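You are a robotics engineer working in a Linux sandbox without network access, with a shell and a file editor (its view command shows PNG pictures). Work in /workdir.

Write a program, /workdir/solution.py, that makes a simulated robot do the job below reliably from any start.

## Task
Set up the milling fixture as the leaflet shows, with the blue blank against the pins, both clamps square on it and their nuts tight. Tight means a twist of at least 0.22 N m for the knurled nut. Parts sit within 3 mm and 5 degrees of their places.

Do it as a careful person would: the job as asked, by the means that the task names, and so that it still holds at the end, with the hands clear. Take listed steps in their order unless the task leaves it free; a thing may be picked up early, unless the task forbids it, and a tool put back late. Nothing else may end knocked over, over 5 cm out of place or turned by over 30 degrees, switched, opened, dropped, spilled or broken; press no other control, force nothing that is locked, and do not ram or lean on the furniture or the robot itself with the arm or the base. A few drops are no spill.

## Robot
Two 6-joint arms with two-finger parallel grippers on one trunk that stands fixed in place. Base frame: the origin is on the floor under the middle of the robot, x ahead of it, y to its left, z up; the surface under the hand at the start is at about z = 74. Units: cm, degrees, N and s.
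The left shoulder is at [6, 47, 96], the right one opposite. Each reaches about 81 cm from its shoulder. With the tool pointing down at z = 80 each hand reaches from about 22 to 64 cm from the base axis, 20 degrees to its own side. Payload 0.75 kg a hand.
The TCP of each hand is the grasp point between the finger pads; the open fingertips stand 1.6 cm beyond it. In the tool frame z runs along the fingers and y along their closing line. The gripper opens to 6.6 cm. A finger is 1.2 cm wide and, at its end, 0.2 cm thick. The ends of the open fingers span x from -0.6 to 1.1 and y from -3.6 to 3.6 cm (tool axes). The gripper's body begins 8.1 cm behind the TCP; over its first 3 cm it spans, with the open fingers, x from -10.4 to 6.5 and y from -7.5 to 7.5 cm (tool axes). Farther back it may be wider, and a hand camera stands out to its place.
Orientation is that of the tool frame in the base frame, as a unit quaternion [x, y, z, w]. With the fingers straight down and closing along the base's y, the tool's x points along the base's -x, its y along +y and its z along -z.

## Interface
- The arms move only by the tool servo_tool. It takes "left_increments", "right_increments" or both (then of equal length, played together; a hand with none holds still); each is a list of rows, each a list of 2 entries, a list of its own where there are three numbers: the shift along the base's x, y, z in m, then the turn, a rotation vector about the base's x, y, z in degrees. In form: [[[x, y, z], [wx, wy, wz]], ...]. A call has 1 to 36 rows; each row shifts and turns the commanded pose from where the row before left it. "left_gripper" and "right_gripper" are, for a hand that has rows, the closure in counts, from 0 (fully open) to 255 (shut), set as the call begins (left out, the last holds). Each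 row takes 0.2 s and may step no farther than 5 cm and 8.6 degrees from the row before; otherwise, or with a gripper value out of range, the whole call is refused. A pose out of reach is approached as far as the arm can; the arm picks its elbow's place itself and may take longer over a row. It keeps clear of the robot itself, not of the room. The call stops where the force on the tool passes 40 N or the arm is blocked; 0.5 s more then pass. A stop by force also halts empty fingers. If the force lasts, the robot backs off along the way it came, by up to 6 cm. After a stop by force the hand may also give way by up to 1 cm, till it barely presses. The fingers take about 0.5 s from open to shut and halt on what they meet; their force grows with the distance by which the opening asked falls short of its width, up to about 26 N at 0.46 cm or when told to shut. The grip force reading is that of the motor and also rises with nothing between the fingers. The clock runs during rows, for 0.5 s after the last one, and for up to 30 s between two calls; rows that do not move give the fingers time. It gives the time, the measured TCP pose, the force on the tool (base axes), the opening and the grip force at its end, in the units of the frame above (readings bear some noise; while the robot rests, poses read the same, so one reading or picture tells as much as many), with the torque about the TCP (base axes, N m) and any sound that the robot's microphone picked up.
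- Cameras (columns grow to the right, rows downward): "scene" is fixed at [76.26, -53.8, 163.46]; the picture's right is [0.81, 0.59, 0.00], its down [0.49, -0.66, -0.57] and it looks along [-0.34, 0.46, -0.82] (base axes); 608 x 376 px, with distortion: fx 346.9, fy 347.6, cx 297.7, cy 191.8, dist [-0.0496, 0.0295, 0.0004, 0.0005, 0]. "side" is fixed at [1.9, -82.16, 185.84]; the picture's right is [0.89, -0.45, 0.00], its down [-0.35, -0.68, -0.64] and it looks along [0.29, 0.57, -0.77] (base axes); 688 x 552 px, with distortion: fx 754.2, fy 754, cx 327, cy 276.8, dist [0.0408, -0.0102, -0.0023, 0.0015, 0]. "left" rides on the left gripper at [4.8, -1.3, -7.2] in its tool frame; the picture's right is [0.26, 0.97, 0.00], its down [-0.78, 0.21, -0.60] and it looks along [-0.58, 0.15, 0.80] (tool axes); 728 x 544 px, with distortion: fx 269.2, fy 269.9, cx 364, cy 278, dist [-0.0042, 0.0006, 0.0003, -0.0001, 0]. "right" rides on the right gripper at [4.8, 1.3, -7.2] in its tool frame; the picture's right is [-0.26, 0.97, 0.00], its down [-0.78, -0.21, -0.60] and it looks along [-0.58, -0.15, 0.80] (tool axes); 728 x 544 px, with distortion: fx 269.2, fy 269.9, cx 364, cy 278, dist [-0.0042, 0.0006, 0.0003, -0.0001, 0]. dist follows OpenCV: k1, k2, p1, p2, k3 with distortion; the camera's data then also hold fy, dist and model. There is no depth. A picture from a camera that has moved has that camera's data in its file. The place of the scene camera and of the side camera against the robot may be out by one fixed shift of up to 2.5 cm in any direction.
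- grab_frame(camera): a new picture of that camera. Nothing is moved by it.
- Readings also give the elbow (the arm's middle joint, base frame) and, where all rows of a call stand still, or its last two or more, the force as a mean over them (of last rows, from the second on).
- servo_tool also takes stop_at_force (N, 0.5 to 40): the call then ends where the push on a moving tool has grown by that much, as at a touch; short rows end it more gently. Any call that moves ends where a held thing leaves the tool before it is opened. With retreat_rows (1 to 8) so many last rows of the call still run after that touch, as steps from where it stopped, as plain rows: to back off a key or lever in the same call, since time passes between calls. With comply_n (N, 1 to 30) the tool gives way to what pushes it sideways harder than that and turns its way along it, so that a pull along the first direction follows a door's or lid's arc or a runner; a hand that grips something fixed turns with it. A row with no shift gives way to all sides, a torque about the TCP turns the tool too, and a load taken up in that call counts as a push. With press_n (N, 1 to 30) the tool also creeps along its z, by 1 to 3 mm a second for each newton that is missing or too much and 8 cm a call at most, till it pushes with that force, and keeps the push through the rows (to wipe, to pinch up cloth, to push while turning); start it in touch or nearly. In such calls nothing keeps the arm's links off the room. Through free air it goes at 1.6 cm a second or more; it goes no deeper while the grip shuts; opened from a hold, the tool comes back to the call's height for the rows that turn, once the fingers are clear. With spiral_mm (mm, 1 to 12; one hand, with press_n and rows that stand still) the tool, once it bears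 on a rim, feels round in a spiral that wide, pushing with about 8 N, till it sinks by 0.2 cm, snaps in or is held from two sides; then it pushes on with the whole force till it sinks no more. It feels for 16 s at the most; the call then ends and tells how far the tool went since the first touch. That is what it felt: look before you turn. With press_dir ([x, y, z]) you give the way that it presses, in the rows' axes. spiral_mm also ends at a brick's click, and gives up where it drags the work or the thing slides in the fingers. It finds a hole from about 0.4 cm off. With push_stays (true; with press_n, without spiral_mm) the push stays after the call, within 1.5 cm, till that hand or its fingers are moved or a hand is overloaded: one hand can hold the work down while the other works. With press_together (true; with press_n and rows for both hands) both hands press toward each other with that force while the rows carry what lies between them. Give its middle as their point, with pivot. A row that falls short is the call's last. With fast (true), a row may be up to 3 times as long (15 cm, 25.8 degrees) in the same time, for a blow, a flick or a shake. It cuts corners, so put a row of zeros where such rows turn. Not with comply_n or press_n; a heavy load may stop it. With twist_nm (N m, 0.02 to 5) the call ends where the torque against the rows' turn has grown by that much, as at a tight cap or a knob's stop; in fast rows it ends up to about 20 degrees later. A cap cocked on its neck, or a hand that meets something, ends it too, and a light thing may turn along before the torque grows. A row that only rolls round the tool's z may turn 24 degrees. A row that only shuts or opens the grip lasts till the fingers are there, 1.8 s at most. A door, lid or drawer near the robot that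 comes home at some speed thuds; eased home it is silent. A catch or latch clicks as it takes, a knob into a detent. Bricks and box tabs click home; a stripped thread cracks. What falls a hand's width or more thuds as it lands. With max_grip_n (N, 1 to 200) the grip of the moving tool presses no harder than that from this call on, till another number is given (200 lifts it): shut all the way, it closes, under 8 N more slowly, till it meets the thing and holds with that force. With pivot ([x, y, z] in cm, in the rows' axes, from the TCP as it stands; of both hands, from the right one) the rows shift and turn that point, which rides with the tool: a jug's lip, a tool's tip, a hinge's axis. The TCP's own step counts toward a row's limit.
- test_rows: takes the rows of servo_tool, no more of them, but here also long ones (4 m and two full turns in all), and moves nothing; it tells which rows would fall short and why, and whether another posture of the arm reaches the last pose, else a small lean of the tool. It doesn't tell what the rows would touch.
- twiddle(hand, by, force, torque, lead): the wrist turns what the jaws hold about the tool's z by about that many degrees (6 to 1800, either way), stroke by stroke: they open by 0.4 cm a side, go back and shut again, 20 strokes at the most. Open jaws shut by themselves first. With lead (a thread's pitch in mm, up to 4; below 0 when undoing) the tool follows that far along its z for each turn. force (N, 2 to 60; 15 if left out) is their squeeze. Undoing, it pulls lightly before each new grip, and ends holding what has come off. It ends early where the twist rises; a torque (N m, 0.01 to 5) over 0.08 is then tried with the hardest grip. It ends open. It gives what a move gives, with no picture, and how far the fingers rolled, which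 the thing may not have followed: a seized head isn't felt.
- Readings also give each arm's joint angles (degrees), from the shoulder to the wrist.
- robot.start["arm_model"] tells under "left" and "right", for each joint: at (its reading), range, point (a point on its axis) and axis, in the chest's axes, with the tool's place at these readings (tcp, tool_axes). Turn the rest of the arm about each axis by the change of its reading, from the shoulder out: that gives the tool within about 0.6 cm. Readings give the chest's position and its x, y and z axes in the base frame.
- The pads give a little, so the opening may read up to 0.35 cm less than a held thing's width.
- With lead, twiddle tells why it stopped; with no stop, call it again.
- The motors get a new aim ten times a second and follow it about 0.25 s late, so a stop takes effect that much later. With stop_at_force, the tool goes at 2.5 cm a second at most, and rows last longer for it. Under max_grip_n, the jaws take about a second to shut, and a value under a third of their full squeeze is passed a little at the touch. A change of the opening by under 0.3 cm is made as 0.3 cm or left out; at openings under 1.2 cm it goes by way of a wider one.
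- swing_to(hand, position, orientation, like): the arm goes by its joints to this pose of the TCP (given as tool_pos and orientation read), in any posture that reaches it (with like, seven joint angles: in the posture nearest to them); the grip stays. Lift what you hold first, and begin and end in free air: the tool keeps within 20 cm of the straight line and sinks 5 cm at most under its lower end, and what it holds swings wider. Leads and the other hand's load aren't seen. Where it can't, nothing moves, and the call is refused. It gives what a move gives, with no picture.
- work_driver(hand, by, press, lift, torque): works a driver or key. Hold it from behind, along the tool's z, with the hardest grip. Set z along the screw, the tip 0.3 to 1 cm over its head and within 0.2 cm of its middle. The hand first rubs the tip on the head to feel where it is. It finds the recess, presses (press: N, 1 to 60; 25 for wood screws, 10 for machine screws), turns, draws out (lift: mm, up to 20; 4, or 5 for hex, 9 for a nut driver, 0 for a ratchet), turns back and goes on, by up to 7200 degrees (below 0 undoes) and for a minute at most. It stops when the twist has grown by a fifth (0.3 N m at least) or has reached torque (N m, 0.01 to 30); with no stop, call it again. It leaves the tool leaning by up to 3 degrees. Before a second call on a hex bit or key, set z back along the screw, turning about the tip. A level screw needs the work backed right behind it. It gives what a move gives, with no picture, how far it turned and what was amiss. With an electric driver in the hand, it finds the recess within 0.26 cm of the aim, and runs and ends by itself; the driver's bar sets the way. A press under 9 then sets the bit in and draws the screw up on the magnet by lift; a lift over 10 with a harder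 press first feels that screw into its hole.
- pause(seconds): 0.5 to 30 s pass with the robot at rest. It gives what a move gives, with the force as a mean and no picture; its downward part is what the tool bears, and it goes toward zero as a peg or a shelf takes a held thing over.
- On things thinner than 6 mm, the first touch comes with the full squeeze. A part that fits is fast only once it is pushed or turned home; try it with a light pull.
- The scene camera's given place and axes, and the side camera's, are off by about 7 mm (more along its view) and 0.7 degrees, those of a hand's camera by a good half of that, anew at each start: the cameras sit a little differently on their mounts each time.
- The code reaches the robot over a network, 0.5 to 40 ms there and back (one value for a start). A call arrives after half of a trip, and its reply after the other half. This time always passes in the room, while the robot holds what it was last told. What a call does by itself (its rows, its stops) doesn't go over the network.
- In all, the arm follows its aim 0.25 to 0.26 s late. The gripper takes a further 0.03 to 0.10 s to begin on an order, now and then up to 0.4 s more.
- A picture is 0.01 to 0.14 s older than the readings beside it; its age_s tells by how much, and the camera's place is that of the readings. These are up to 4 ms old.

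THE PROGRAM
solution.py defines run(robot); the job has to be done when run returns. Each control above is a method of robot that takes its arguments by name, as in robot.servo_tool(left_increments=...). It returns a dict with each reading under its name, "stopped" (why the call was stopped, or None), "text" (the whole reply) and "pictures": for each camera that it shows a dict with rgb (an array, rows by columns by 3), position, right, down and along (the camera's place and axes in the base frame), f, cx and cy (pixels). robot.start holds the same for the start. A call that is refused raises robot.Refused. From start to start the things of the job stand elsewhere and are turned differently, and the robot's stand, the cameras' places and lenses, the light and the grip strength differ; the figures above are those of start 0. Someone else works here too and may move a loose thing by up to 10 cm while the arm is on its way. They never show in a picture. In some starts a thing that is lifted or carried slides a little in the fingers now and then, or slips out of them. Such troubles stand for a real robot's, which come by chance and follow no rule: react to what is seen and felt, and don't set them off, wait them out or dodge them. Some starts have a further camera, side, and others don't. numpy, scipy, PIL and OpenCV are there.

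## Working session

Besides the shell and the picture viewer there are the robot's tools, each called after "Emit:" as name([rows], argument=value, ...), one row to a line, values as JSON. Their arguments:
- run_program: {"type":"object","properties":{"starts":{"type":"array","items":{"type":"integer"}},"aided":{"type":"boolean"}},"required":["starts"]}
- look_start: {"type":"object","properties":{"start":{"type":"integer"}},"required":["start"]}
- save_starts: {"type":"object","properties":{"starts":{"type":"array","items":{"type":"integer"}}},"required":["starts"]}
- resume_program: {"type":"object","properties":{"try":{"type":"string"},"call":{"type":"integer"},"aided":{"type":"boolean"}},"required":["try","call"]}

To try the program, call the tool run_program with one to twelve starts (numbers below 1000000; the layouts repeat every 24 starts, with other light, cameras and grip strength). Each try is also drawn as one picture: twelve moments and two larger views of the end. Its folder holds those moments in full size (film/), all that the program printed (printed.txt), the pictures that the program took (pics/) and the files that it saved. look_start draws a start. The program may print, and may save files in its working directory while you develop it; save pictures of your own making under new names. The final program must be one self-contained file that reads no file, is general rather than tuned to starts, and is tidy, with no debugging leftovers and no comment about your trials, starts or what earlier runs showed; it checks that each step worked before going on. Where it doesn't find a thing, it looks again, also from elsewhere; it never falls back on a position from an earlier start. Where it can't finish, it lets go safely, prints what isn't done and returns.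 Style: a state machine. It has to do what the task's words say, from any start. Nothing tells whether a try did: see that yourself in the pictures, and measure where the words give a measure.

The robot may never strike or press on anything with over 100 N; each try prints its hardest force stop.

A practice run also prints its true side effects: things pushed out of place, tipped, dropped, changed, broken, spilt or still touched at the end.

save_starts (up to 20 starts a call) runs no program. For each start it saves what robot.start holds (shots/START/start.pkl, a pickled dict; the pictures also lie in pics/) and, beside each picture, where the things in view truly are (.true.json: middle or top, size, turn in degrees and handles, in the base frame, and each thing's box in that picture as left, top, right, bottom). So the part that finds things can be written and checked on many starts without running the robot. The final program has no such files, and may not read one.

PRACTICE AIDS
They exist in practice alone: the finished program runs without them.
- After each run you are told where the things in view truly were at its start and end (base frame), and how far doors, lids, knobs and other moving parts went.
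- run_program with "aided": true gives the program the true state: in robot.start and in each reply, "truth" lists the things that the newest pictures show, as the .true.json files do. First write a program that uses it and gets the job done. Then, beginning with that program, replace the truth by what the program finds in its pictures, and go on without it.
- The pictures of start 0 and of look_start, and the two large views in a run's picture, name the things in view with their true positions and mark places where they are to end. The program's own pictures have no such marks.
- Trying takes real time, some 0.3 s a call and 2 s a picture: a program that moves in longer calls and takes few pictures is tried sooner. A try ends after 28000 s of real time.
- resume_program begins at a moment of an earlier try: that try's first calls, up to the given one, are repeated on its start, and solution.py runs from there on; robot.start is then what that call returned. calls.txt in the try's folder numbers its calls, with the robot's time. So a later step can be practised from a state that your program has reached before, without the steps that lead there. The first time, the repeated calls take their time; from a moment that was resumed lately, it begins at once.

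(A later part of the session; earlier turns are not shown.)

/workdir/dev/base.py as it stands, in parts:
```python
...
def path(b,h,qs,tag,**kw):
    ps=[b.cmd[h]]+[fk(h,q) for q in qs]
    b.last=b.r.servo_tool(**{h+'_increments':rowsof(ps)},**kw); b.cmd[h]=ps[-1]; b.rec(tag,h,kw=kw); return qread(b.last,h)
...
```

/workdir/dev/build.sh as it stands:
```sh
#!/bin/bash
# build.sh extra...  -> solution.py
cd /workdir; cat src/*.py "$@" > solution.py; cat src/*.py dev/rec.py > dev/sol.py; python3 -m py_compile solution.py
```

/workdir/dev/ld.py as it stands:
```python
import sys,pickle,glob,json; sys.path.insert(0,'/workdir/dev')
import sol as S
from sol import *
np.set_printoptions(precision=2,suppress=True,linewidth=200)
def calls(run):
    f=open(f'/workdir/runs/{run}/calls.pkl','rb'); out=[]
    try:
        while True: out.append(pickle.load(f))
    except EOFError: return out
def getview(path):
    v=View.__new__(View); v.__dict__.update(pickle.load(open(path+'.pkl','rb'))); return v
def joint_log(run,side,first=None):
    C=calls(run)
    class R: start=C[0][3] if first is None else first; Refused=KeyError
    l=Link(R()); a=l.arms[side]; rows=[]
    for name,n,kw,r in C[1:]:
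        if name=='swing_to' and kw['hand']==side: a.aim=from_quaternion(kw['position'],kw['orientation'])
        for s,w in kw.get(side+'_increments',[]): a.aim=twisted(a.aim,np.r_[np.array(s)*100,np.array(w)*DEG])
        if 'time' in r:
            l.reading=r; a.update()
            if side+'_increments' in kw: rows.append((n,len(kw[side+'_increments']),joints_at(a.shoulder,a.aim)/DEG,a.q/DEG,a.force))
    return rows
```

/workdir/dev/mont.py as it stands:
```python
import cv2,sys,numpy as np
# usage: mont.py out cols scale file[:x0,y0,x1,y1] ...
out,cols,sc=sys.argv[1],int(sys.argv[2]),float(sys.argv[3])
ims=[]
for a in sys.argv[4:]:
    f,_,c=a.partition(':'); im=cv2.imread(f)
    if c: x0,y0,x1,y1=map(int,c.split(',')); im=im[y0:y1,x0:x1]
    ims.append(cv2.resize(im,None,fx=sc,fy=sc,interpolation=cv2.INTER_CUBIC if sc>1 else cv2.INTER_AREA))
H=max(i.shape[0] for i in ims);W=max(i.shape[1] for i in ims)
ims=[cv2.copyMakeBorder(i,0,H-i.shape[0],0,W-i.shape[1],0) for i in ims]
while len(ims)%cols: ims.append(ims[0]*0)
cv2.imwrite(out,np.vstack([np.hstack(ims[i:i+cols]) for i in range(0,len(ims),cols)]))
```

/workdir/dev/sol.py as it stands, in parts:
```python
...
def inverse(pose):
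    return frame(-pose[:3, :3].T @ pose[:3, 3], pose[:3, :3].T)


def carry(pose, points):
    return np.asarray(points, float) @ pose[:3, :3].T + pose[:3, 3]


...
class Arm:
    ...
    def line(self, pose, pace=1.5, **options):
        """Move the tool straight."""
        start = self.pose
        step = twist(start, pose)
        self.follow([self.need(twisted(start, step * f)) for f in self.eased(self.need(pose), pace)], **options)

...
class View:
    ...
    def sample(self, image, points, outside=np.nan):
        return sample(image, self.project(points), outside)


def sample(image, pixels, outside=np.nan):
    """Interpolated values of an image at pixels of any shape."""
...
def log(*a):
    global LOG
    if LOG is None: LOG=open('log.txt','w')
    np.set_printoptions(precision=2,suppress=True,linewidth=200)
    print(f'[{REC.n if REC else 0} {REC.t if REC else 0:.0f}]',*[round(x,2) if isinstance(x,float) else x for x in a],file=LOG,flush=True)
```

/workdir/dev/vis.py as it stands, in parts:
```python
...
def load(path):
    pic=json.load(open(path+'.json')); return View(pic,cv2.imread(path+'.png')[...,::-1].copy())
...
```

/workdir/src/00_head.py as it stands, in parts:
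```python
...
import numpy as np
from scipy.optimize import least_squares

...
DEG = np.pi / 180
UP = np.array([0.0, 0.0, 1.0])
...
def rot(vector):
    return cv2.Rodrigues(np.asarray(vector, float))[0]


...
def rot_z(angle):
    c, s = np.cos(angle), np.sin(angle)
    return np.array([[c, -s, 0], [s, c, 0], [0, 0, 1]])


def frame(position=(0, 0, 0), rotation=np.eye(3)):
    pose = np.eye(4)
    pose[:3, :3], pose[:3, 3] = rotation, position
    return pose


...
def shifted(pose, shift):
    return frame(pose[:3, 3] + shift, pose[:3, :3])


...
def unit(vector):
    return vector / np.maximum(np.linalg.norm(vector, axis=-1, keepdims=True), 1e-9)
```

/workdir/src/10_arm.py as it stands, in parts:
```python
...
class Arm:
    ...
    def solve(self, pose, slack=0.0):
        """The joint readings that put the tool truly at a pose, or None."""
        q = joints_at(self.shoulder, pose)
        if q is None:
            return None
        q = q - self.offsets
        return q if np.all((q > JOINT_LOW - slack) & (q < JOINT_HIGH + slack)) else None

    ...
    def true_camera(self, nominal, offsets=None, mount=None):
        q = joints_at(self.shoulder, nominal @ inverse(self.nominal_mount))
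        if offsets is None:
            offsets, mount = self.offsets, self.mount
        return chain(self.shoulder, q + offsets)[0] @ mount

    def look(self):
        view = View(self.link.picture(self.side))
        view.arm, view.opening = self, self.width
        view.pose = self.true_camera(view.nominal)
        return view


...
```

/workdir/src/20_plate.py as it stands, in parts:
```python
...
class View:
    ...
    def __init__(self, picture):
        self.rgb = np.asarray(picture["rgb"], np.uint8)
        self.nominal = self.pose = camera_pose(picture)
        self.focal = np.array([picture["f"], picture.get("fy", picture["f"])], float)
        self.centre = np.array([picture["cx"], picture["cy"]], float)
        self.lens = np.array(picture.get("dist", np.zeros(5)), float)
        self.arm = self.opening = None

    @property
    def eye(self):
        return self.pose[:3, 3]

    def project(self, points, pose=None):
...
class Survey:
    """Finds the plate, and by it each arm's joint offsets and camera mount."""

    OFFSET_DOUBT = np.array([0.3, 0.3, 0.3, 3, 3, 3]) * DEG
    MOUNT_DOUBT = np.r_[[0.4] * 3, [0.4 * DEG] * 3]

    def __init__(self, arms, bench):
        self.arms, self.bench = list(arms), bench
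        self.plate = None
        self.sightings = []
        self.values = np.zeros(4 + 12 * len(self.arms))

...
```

View /tmp/m.png

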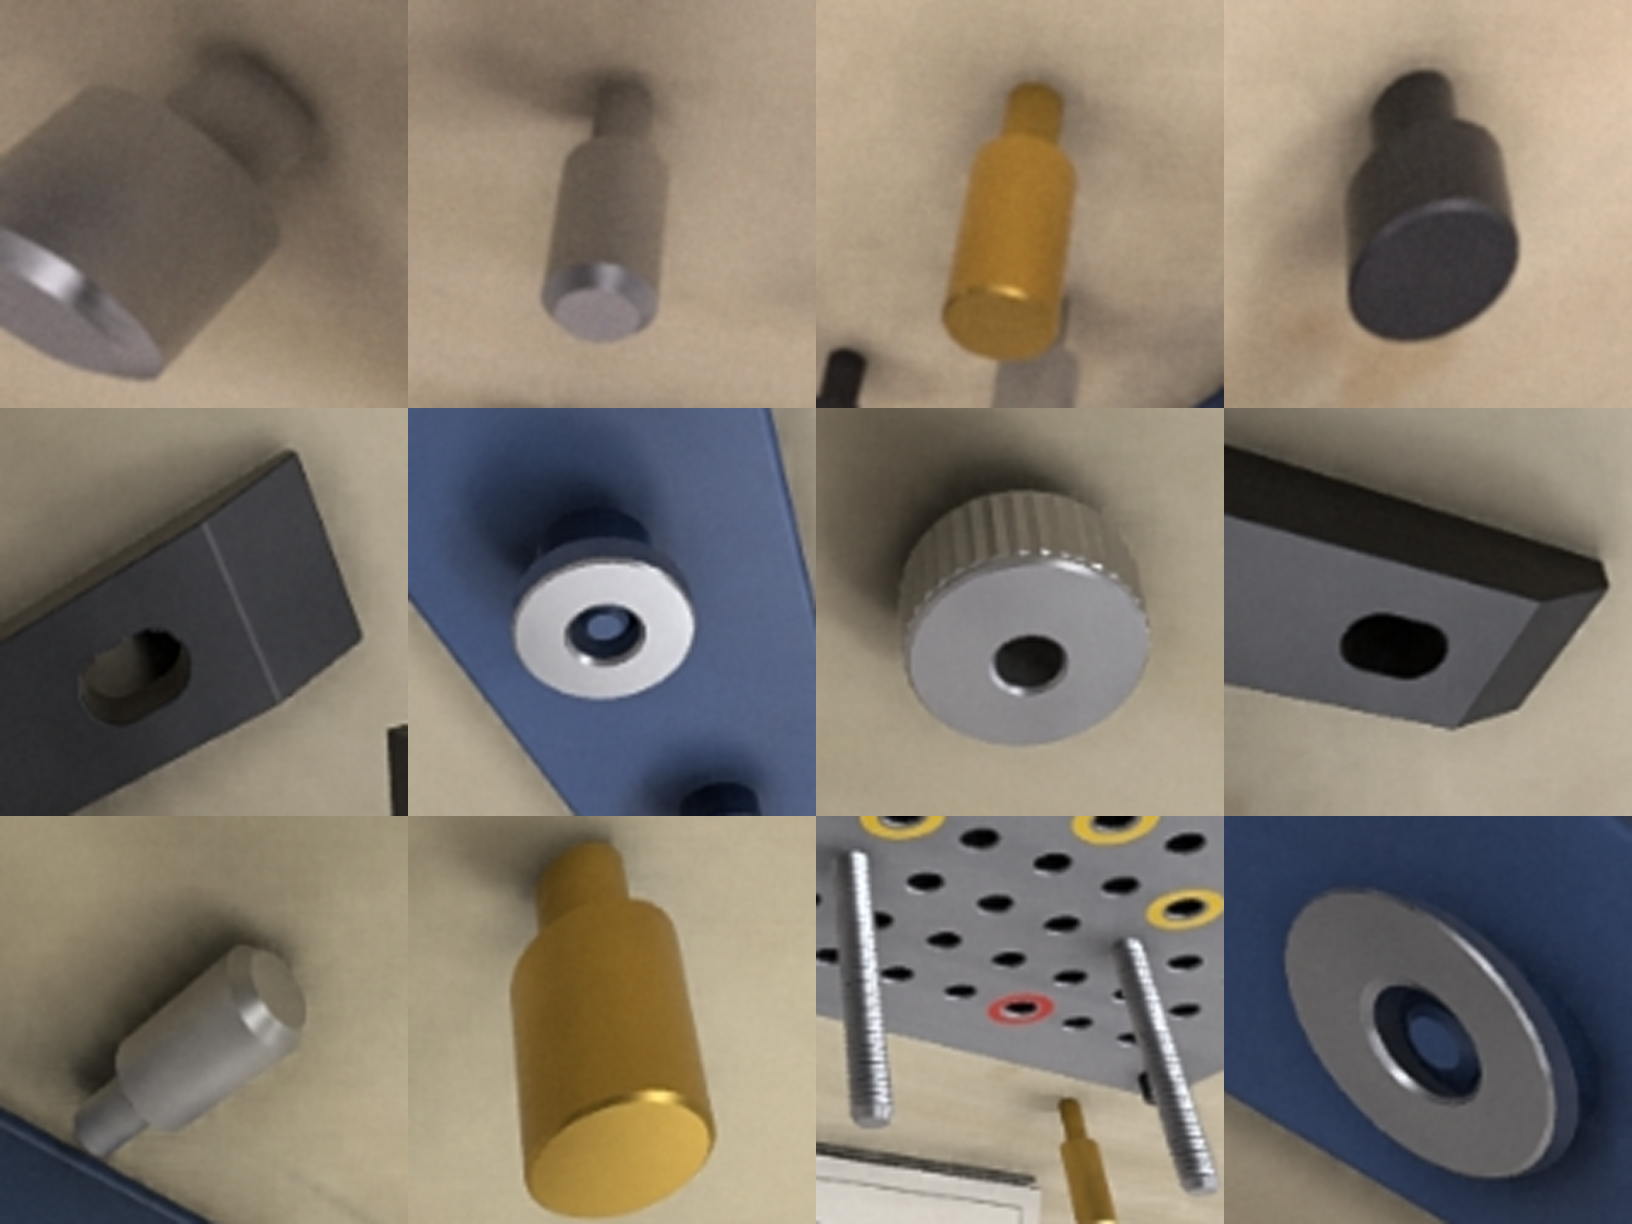

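```bash
cd /workdir; ls runs/006_start7/ | grep -i fing; r=runs/010_start4; python3 dev/mont.py /tmp/m.png 3 1.5 $r/grip0.png:180,100,540,400 $r/grip2.png:180,100,540,400 $r/grip3.png:180,100,540,400 $r/grip5.png:180,100,540,400 $r/grip6.png:180,100,540,400 $r/grip9.png:180,100,540,400
```

```text
left_fing0.png
left_fing160.png
left_fing200.png
left_fing230.png
left_fing255.png
left_fing80.png
right_fing0.png
right_fing160.png
right_fing200.png
right_fing230.png
right_fing255.png
right_fing80.png
```

View /tmp/m.png

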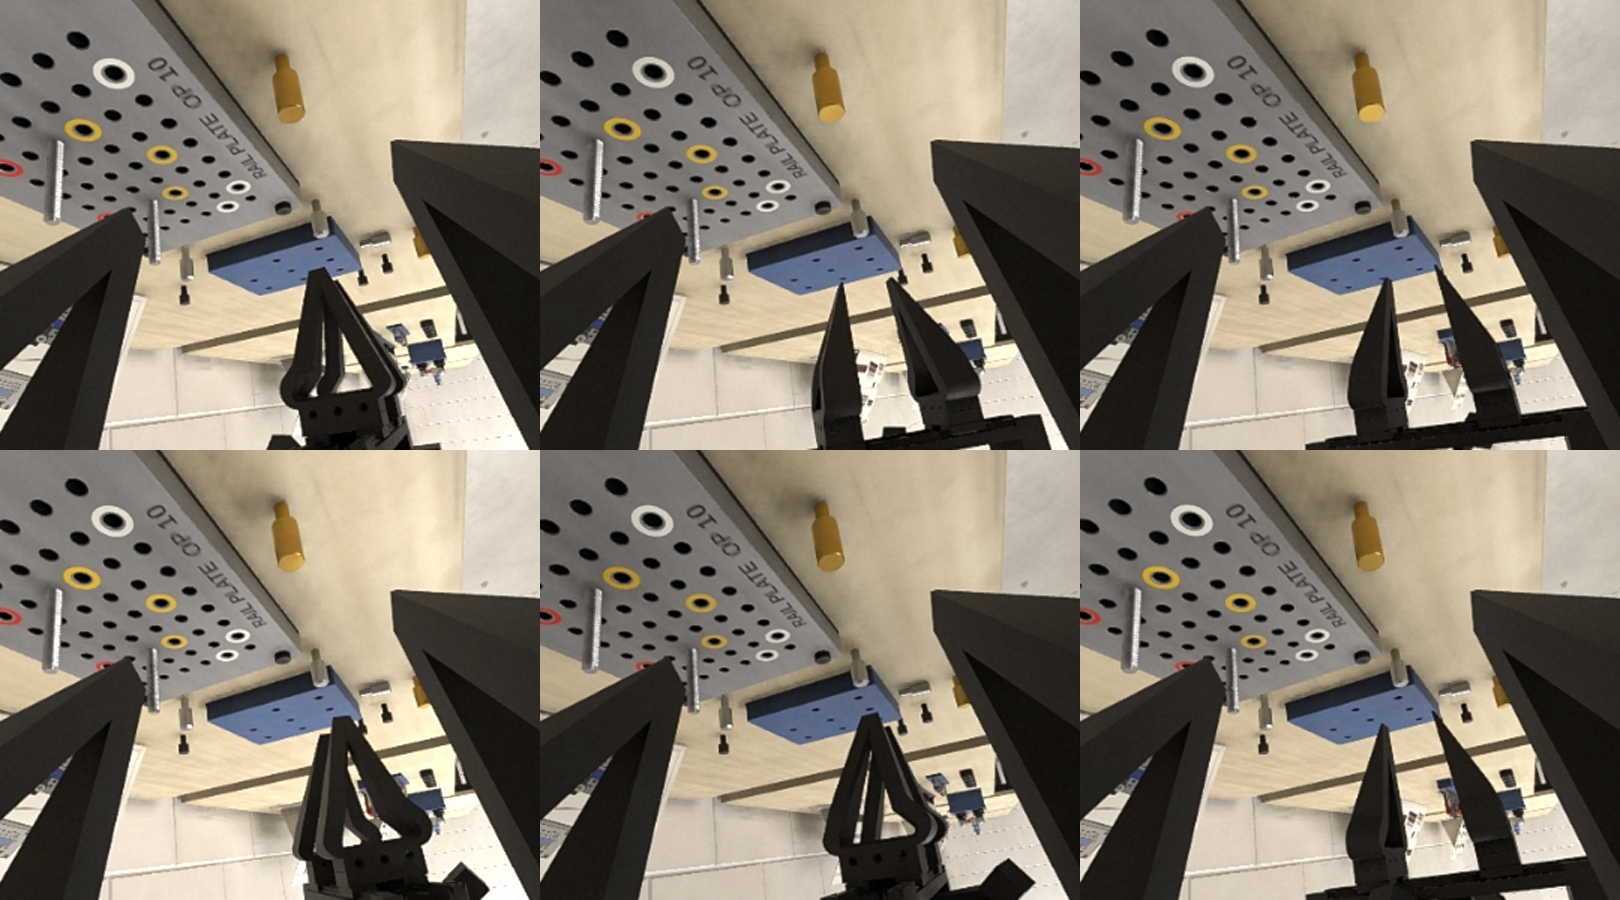

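```bash
cd /workdir; cat > /tmp/f.py <<'E'
import sys; sys.path.insert(0,'/workdir/dev')
from ld import *
ims=[]
for f in ('010_start7/pin1','010_start7/nut1'):
    v=getview('/workdir/runs/'+f); print(v.opening, (inverse(v.tool)@v.pose)[:3,3])
    for sg in (1,-1):
        X,Z=np.meshgrid(np.arange(-4,4.5,1/48),np.arange(-8,2.5,1/48))
        P=np.stack([X,X*0+sg*v.opening/2,Z],-1)
        im=v.sample(v.rgb.astype(np.float32),carry(v.tool,P),0); im=np.uint8(np.clip((im/255)**.45*255,0,255)).copy()
        for x in range(-4,5): cv2.line(im,((x+4)*48,0),((x+4)*48,999),(0,255,0) if x else (255,0,0),1)
        for z in range(-8,3): cv2.line(im,(0,(z+8)*48),(999,(z+8)*48),(0,255,0) if z else (255,0,0),1)
        cv2.putText(im,f'{v.arm} y{sg}',(5,20),0,.7,(255,255,0),2)
        ims.append(im)
top=np.hstack(ims); ims=[]
for i in (0,3,6,9):
    v=getview(f'/workdir/runs/010_start4/grip{i}'); T=pickle.load(open(f'/workdir/runs/010_start4/grip{i}_T.pkl','rb'))
    e=carry(inverse(T),v.eye); print(e)
    X,Z=np.meshgrid(np.arange(-4,4.5,1/48),np.arange(-8,2.5,1/48))
    if abs(e[1])>abs(e[0]): P=np.stack([X,X*0+np.sign(e[1])*1.5,Z],-1); t=f'xz y{np.sign(e[1])}'
    else: P=np.stack([X*0,X,Z],-1); t='yz'
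    im=v.sample(v.rgb.astype(np.float32),carry(T,P),0); im=np.uint8(np.clip((im/255)**.45*255,0,255)).copy()
    for x in range(-4,5): cv2.line(im,((x+4)*48,0),((x+4)*48,999),(0,255,0) if x else (255,0,0),1)
    for z in range(-8,3): cv2.line(im,(0,(z+8)*48),(999,(z+8)*48),(0,255,0) if z else (255,0,0),1)
    cv2.putText(im,t,(5,20),0,.7,(255,255,0),2); ims.append(im)
cv2.imwrite('/tmp/m.png',np.vstack([top,np.hstack(ims)])[...,::-1])
E
python3 /tmp/f.py
```

```text
6.6 [ 4.89 -1.13 -7.3 ]
6.6 [ 4.23  1.46 -6.67]
[-4.81 23.46 -5.66]
[-23.51  -4.9   -5.7 ]
[  5.02 -23.57  -5.83]
[23.28  4.75 -5.81]
```

View /tmp/m.png

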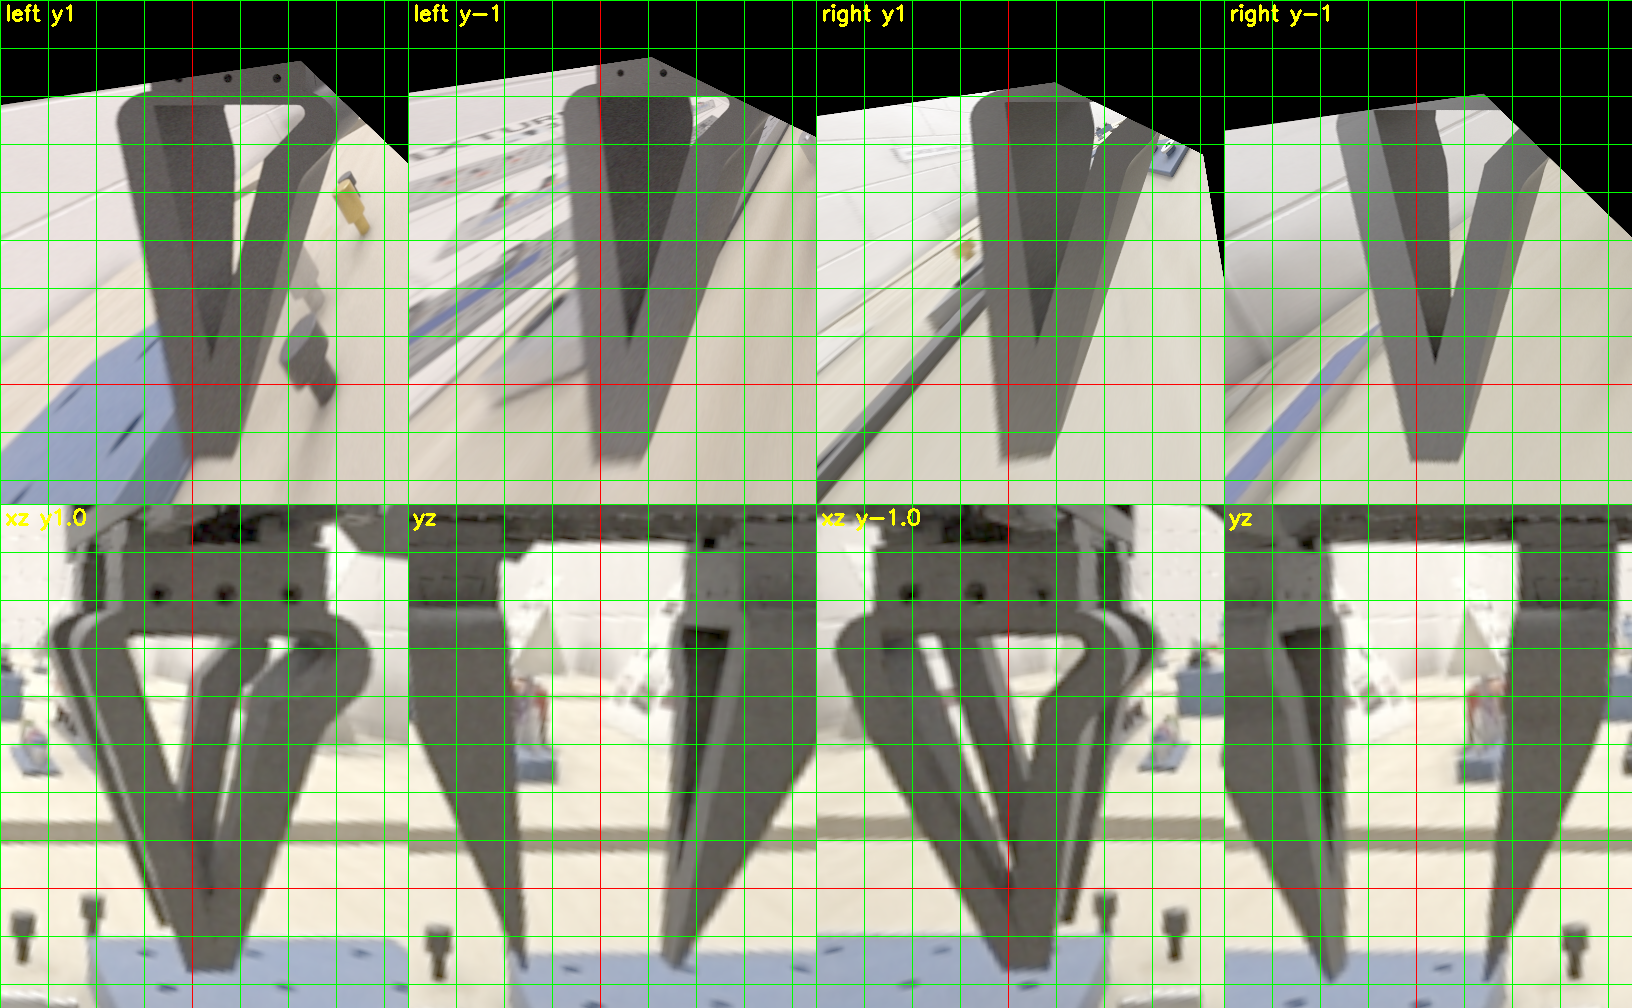

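```bash
cd /workdir; sed -i 's/^from scipy.optimize import least_squares/from scipy.optimize import least_squares\nfrom scipy.spatial import ConvexHull/' src/00_head.py
sed -i 's/OFFSET_DOUBT = np.array(\[0.3, 0.3, 0.3, 3, 3, 3\])/OFFSET_DOUBT = np.array([1.2, 0.5, 0.5, 3, 3, 3])/' src/20_plate.py
cat > src/30_shapes.py <<'E'

# ---------------------------------------------------------------- shapes

def circle(radius, height, count=24):
    angles = (np.arange(count) + 0.5) * 2 * np.pi / count
    return np.c_[radius * np.cos(angles), radius * np.sin(angles), np.full(count, height)]


def box(xs, ys, zs):
    return np.array(list(itertools.product(xs, ys, zs)), float)


def rectangle(xs, ys, height):
    return box(xs, ys, [height])[[0, 1, 3, 2]]


def between(start, end, spacing):
    count = max(1, round(np.linalg.norm(np.subtract(end, start)) / spacing))
    return start + np.subtract(end, start) * ((np.arange(count) + 0.5) / count)[:, None]


class Shape:
    """A body made of convex solids, with the edges by which a camera knows it."""

    def __init__(self, spacing=0.2):
        self.spacing = spacing
        self.solids, self.barrels = [], []
        self.corners, self.points, self.tangents = np.zeros((3, 0, 3))

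    def solid(self, corners):
        self.solids.append(np.unique(ConvexHull(corners).equations.round(3), axis=0))
        self.corners = np.vstack([self.corners, corners])
        self.middle = (self.corners.min(axis=0) + self.corners.max(axis=0)) / 2
        self.radius = np.linalg.norm(self.corners - self.middle, axis=1).max()
        return self

    def edges(self, starts, ends):
        for start, end in zip(starts, ends):
            points = between(start, end, self.spacing)
            self.points = np.vstack([self.points, points])
            self.tangents = np.vstack([self.tangents, np.tile(unit(end - start), (len(points), 1))])
        return self

    def loop(self, corners):
        return self.edges(corners, np.roll(corners, -1, axis=0))

    def rim(self, radius, height):
        return self.loop(circle(radius, height, max(16, round(2 * np.pi * radius / self.spacing))))

    def barrel(self, radius, bottom, top):
        self.barrels.append((radius, between([0, 0, bottom], [0, 0, top], self.spacing)))
        return self.solid(np.vstack([circle(radius, bottom, 16), circle(radius, top, 16)]))

    def prism(self, near, far):
        return self.solid(np.vstack([near, far])).loop(near).loop(far).edges(near, far)

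    def block(self, xs, ys, zs):
        return self.prism(rectangle(xs, ys, zs[0]), rectangle(xs, ys, zs[1]))

    def distance(self, points):
        """How far points in the shape's frame lie outside it, at the least."""
        return np.min([(points @ planes[:, :3].T + planes[:, 3]).max(axis=-1) for planes in self.solids], axis=0)

    def hides(self, points, eye, margin):
        """Which points lie behind the shape, grown by a margin; all in the shape's frame."""
        hidden = np.zeros(len(points), bool)
        for planes in self.solids:
            gap = points @ planes[:, :3].T + planes[:, 3] - margin
            slope = (eye - points) @ planes[:, :3].T
            cross = -gap / np.where(slope == 0, 1e-9, slope)
            enter = np.where(slope < 0, cross, 0).max(axis=1).clip(min=0)
            hidden |= enter < np.where(slope >= 0, cross, 1).min(axis=1).clip(max=1)
        return hidden

    def outline(self, eye):
        """Points and directions of the edges and silhouettes seen from an eye; all in the shape's frame."""
        points, tangents = [self.points], [self.tangents]
        for radius, axis in self.barrels:
            turn = np.arccos(min(1, radius / max(np.hypot(*eye[:2]), 1e-6)))
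            for angle in np.arctan2(eye[1], eye[0]) + np.array([turn, -turn]):
                points.append(axis + radius * np.array([np.cos(angle), np.sin(angle), 0]))
                tangents.append(np.tile(UP, (len(axis), 1)))
        points, tangents = np.vstack(points), np.vstack(tangents)
        seen = ~self.hides(points, eye, -0.015) & (np.abs((unit(eye - points) * tangents).sum(axis=1)) < 0.97)
        return points[seen], tangents[seen]


SHANK, HEAD_RADIUS, SHANK_RADIUS = 1.4, 0.7, 0.39


def peg_shape(length, bevel):
    shape = Shape(0.16).barrel(SHANK_RADIUS, 0, SHANK).barrel(HEAD_RADIUS, SHANK, length - bevel)
    shape.rim(SHANK_RADIUS - 0.03, 0.02).rim(HEAD_RADIUS, SHANK).rim(HEAD_RADIUS, length - bevel)
    if bevel > 0.1:
        shape.solid(np.vstack([circle(HEAD_RADIUS, length - bevel, 16), circle(HEAD_RADIUS - bevel, length, 16)]))
        shape.rim(HEAD_RADIUS - bevel, length)
    return shape


def clamp_shape(nose=2.9, bevel=(1.0, 0.6), slot=(0.2, 0.5)):
    side = np.array([[-nose, 0, 0], [8 - nose, 0, 0], [8 - nose, 0, 1.2], [bevel[0] - nose, 0, 1.2], [-nose, 0, bevel[1]]])
    hole = circle(slot[1], 1.2, 16)
    hole[:, 0] += slot[0] * np.sign(hole[:, 0])
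    return Shape(0.25).prism(side - [0, 1.2, 0], side + [0, 1.2, 0]).loop(hole)


def finger_shape(side):
    """A finger, its pad in the plane y = 0."""
    shape = Shape(0.5)
    sections = [rectangle(xs, side * np.array(ys), z) for xs, ys, z in (
        ((-0.2, 0.95), (0, 0.2), 1.6), ((-2.2, 2.15), (0.5, 2.5), -4.0), ((-2.6, 3.3), (0.6, 2.9), -5.2),
        ((-2.0, 3.0), (0.7, 2.9), -7.3))]
    for near, far in zip(sections, sections[1:]):
        shape.prism(near, far)
    return shape


SHAPES = {
    "button": peg_shape(2.6, 0.03),
    "pin": peg_shape(3.6, 0.2),
    "post": peg_shape(3.8, 0.03),
    "blank": Shape(0.4).block((-1.9, 1.9), (-7.5, 7.5), (0, 1.2)),
    "clamp": clamp_shape(),
    "washer": Shape().barrel(1.1, 0, 0.4).rim(1.1, 0.38).rim(1.1, 0.02).rim(0.46, 0.4),
    "nut": Shape(0.25).barrel(1.5, 0.5, 1.65).barrel(0.9, 0, 0.5).rim(1.5, 1.65).rim(1.5, 0.5).rim(0.42, 1.7),
    "stud": Shape().barrel(0.39, 0, 6.0).rim(0.36, 6.0),
    "stand": Shape(0.7).block((-7, 7), (-7.5, 7.5), (0, 2.2)),
    "board": Shape(0.5).block((-6, 6), (-2.5, 2.5), (0, 0.6)),
}
FINGERS = {side: finger_shape(side) for side in (1, -1)}


def fingers_at(tool, opening):
    return [(FINGERS[side], tool @ frame([0, side * opening / 2, 0])) for side in FINGERS]


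# ---------------------------------------------------------------- fitting shapes to pictures

def edge_field(view):
    """Per pixel, how clear an edge runs through it, as a vector at twice the angle of the edge's normal."""
    if view.field is None:
        tone = np.log(cv2.GaussianBlur(view.rgb.astype(np.float32), (0, 0), 0.8) + 25)
        dx, dy = cv2.Sobel(tone, -1, 1, 0, scale=1 / 8), cv2.Sobel(tone, -1, 0, 1, scale=1 / 8)
        doubled = np.stack([(dx * dx - dy * dy).mean(axis=2), 2 * (dx * dy).mean(axis=2)], axis=-1)
        size = np.linalg.norm(doubled, axis=2) + 1e-9
        ridge = np.maximum(np.sqrt(size) - 0.9 * cv2.GaussianBlur(np.sqrt(size), (0, 0), 2.0), 0)
        view.field = doubled * (ridge / (ridge + 0.008) / size)[..., None]
    return view.field


def in_sight(view, points, bodies):
    """Which points are in the picture and hidden neither by the hand's fingers nor by the given bodies."""
    pixels = view.project(points)
    seen = np.all((pixels > 4) & (pixels < np.array(view.rgb.shape[1::-1]) - 5), axis=1)
    seen &= (points - view.eye) @ view.pose[:3, 2] > 2
    way = unit(points.mean(axis=0) - view.eye)
    spread = np.linalg.norm(points - points.mean(axis=0), axis=1).max()
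    for shape, pose in [*view.fingers, *bodies]:
        if np.linalg.norm(np.cross(carry(pose, shape.middle) - view.eye, way)) < shape.radius + spread:
            back = inverse(pose)
            seen &= ~shape.hides(carry(back, points + 0.15 * unit(view.eye - points)), carry(back, view.eye), 0.04)
    return seen


class Trace:
    """A shape's outline in a picture, and how it moves when the shape does."""

    def __init__(self, view, shape, pose, bodies=()):
        self.view = view
        points, tangents = shape.outline(carry(inverse(pose), view.eye))
        points, tangents = carry(pose, points), tangents @ pose[:3, :3].T
        seen = in_sight(view, points, bodies)
        self.points, self.share = points[seen], seen.mean()
        self.pixels = view.project(self.points)
        self.along = unit(view.project(self.points + 0.01 * tangents[seen]) - self.pixels)
        self.normals = self.along[:, ::-1] * [1, -1]

    def motion(self, freedoms, pivot):
        """Pixels moved per unit of each freedom: freedom by point by axis."""
        moved = self.points + 0.01 * (freedoms[:, None, :3] + np.cross(freedoms[:, None, 3:], self.points - pivot))
        return (self.view.project(moved) - self.pixels) / 0.01

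    def support(self, pixels):
        """How well edges in the picture bear out each point, from -1 to 1."""
        x, y = self.normals.T
        return (sample(edge_field(self.view), pixels, 0) * np.stack([x * x - y * y, 2 * x * y], axis=1)).sum(axis=-1)

    def steps(self, offsets):
        """The change of colour across the outline, at offsets along its normals."""
        across = np.r_[offsets - 0.6, offsets + 0.6][:, None, None] * self.normals[:, None, None]
        along = np.array([-1.0, 0, 1.0])[:, None] * self.along[:, None, None]
        colours = sample(self.view.rgb.astype(np.float32), self.pixels[:, None, None] + across + along, 0).mean(axis=2)
        step = np.linalg.norm(colours[:, :len(offsets)] - colours[:, len(offsets):], axis=-1)
        return step / (step.max(axis=1, keepdims=True) + 0.06 * (colours.mean(axis=(1, 2))[:, None] + 25))


def traces_of(shape, pose, views, bodies):
    return [trace for trace in (Trace(view, shape, pose, bodies) for view in views) if len(trace.points) >= 8]


def support_of(traces):
    return np.concatenate([trace.support(trace.pixels) for trace in traces]).mean() if traces else 0.0


def moved(pose, step, pivot):
    return frame(pivot + step[:3], rot(step[3:])) @ shifted(pose, -pivot)


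def search(shape, pose, views, freedoms, bodies=(), pivot=None):
    """The best supported pose within one unit of each freedom (a row of shift and turn)."""
    pivot = carry(pose, shape.middle) if pivot is None else pivot
    traces = traces_of(shape, pose, views, bodies)
    if not traces:
        return pose
    motions = [trace.motion(freedoms, pivot) for trace in traces]
    counts = np.max([np.linalg.norm(motion, axis=2).mean(axis=1) for motion in motions], axis=0) / 1.2
    counts = np.ceil(counts / max(1, (np.prod(2 * counts + 1) / 4000) ** (1 / len(counts)))).astype(int)
    grid = np.array(list(itertools.product(*[np.linspace(-1, 1, 2 * count + 1) for count in counts])))
    total = sum(trace.support(trace.pixels + np.tensordot(grid, motion, 1)).sum(axis=1)
                for trace, motion in zip(traces, motions))
    total = total / sum(len(trace.points) for trace in traces) - 0.02 * (grid ** 2).sum(axis=1)
    return moved(pose, grid[total.argmax()] @ freedoms, pivot)


def refine(shape, pose, views, freedoms, bodies=(), pivot=None):
    """Fit a pose that is right to about two pixels; gives it with its support."""
    pivot = carry(pose, shape.middle) if pivot is None else pivot
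    offsets, total = np.arange(-3.5, 3.6, 0.5), np.zeros(len(freedoms))
    for width in (1.5, 1.0):
        traces = traces_of(shape, pose, views, bodies)
        if not traces:
            return pose, 0.0
        design = np.vstack([(trace.motion(freedoms, pivot) * trace.normals).sum(axis=2).T for trace in traces])
        steps = np.vstack([trace.steps(offsets) for trace in traces]) ** 3
        change = np.zeros(len(freedoms))
        for _ in range(10):
            weights = steps * np.exp(-0.5 * ((offsets - (design @ change)[:, None]) / width) ** 2)
            mass = weights.sum(axis=1) + 1e-9
            weighted = design.T * mass / (mass + 0.5)
            change = np.linalg.solve(weighted @ design + 8 * np.eye(len(change)),
                                     weighted @ (weights @ offsets / mass) - 8 * total)
        pose, total = moved(pose, change @ freedoms, pivot), total + change
    return pose, support_of(traces_of(shape, pose, views, bodies))


def level_freedoms(shift, turn=0.0, rise=0.0):
    sizes = np.array([shift, shift, rise, 0, 0, turn])
    return np.diag(sizes)[sizes > 0]
E
python3 - <<'E'
import re
p='/workdir/src/20_plate.py'; s=open(p).read()
s=s.replace("        self.arm = self.opening = None\n","        self.arm = self.field = None\n        self.fingers = []\n")
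open(p,'w').write(s)
p='/workdir/src/10_arm.py'; s=open(p).read()
s=s.replace("""        view.arm, view.opening = self, self.width
        view.pose = self.true_camera(view.nominal)
""","""        view.arm, view.pose = self, self.true_camera(view.nominal)
        view.fingers = fingers_at(self.pose, self.width)
""")
open(p,'w').write(s)
p='/workdir/dev/ld.py'; s=open(p).read()
s=s.replace("pickle.load(open(path+'.pkl','rb'))); return v","pickle.load(open(path+'.pkl','rb'))); v.field=None\n    if 'fingers' not in v.__dict__: v.fingers=fingers_at(v.tool,v.opening)\n    return v")
s+='''
def draw(view,shape,pose,bodies=(),half=60,scale=3.4,centre=None,col=(0,255,0)):
    c=view.project(carry(pose,shape.middle)) if centre is None else np.array(centre,float)
    M=np.array([[scale,0,(half-c[0])*scale],[0,scale,(half-c[1])*scale]]); n=int(2*half*scale)
    im=cv2.warpAffine(view.rgb,M,(n,n),flags=cv2.INTER_CUBIC)
    t=Trace(view,shape,pose,bodies)
    for p in t.pixels@M[:,:2].T+M[:,2]: cv2.circle(im,(int(p[0]*16),int(p[1]*16)),18,col,-1,cv2.LINE_AA,4)
    return im
def sheet(ims,cols,out='/tmp/m.png'):
    ims=list(ims); H=max(i.shape[0] for i in ims);W=max(i.shape[1] for i in ims)
    ims=[cv2.copyMakeBorder(i,0,H-i.shape[0],0,W-i.shape[1],0) for i in ims]
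    while len(ims)%cols: ims.append(ims[0]*0)
    cv2.imwrite(out,np.vstack([np.hstack(ims[i:i+cols]) for i in range(0,len(ims),cols)])[...,::-1])
def label(im,t):
    cv2.putText(im,t,(4,16),0,.5,(0,0,0),3); cv2.putText(im,t,(4,16),0,.5,(255,255,0),1); return im
'''
open(p,'w').write(s)
E
bash dev/build.sh; cat > /tmp/f.py <<'E'
import sys,os,time; sys.path.insert(0,'/workdir/dev')
from ld import *
R='/workdir/runs/010_start7/'
ims=[]
for name,kind,p,yaw in (('button','button',(34.2,1.2,74),0),('pin','pin',(33.7,18.9,74),0),('post','post',(35.4,33.3,74),0),('washer','washer',(39,-29,75.7),0),('nut','nut',(49.9,-42.1,74),0),('clamp2','clamp',(39.1,-13.6,74),-122+90),('blank','blank',(70.4,-31.4,74),-20+90)):
    V=[getview(R+name+str(i)) for i in range(3) if os.path.exists(R+name+str(i)+'.pkl')]
    sh=SHAPES[kind]; P=frame(p,rot_z(yaw*DEG)); P=P@frame([-sh.middle[0],0,0]); t=time.time()
    turn=.05 if yaw else 0
    P=search(sh,P,V,level_freedoms(.6,turn)); t1=time.time()-t
    Q,s=refine(sh,P,V,level_freedoms(.5,turn,.3))
    print(name,carry(P,sh.middle*[1,1,0])-p,carry(Q,sh.middle*[1,1,0])-p,s,t1,time.time()-t, [refine(sh,Q,[v],level_freedoms(.5,turn))[0][:2,3]-Q[:2,3] for v in V])
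    ims+=[label(draw(v,sh,Q,half=45 if not yaw else 135,scale=3 if not yaw else 1),f'{support_of([Trace(v,sh,Q)]):.2f}') for v in V]
sheet(ims,6)
E
python3 /tmp/f.py
```

```text
button [-0.05  0.15  0.  ] [-0.02  0.13 -0.06] 0.7085956156159817 0.11159229278564453 0.1233823299407959 [array([-0.03, -0.02]), array([0.01, 0.03]), array([ 0.02, -0.02])]
pin [-0.15  0.14  0.  ] [-0.13  0.14 -0.04] 0.5072828730099497 0.10341691970825195 0.11777544021606445 [array([-0.03, -0.01]), array([-0.01,  0.01]), array([ 0.01, -0.01])]
post [-0.25  0.23  0.  ] [-0.25  0.22 -0.03] 0.6470183042888181 0.10610151290893555 0.11884307861328125 [array([-0.01, -0.03]), array([-0.  ,  0.02]), array([ 0.02, -0.  ])]
washer [0.32 0.18 0.  ] [0.32 0.17 0.03] 0.7211737758043492 0.09987115859985352 0.1126101016998291 [array([ 0.  , -0.02]), array([-0.02,  0.02]), array([0.02, 0.01])]
nut [0.42 0.35 0.  ] [ 0.45  0.36 -0.01] 0.49414716331435976 0.10004687309265137 0.11294102668762207 [array([ 0.01, -0.03]), array([-0.02,  0.03]), array([0.02, 0.01])]
clamp2 [0.2  0.14 0.  ] [ 0.19  0.14 -0.  ] 0.6016434537096925 0.2073824405670166 0.22409796714782715 [array([-0.03, -0.01]), array([-0.02,  0.03]), array([ 0.02, -0.01])]
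blank [0.38 0.6  0.  ] [ 0.42  0.64 -0.08] 0.7136050632440127 0.12176823616027832 0.1374986171722412 [array([-0.01,  0.02]), array([ 0.03, -0.02])]
```

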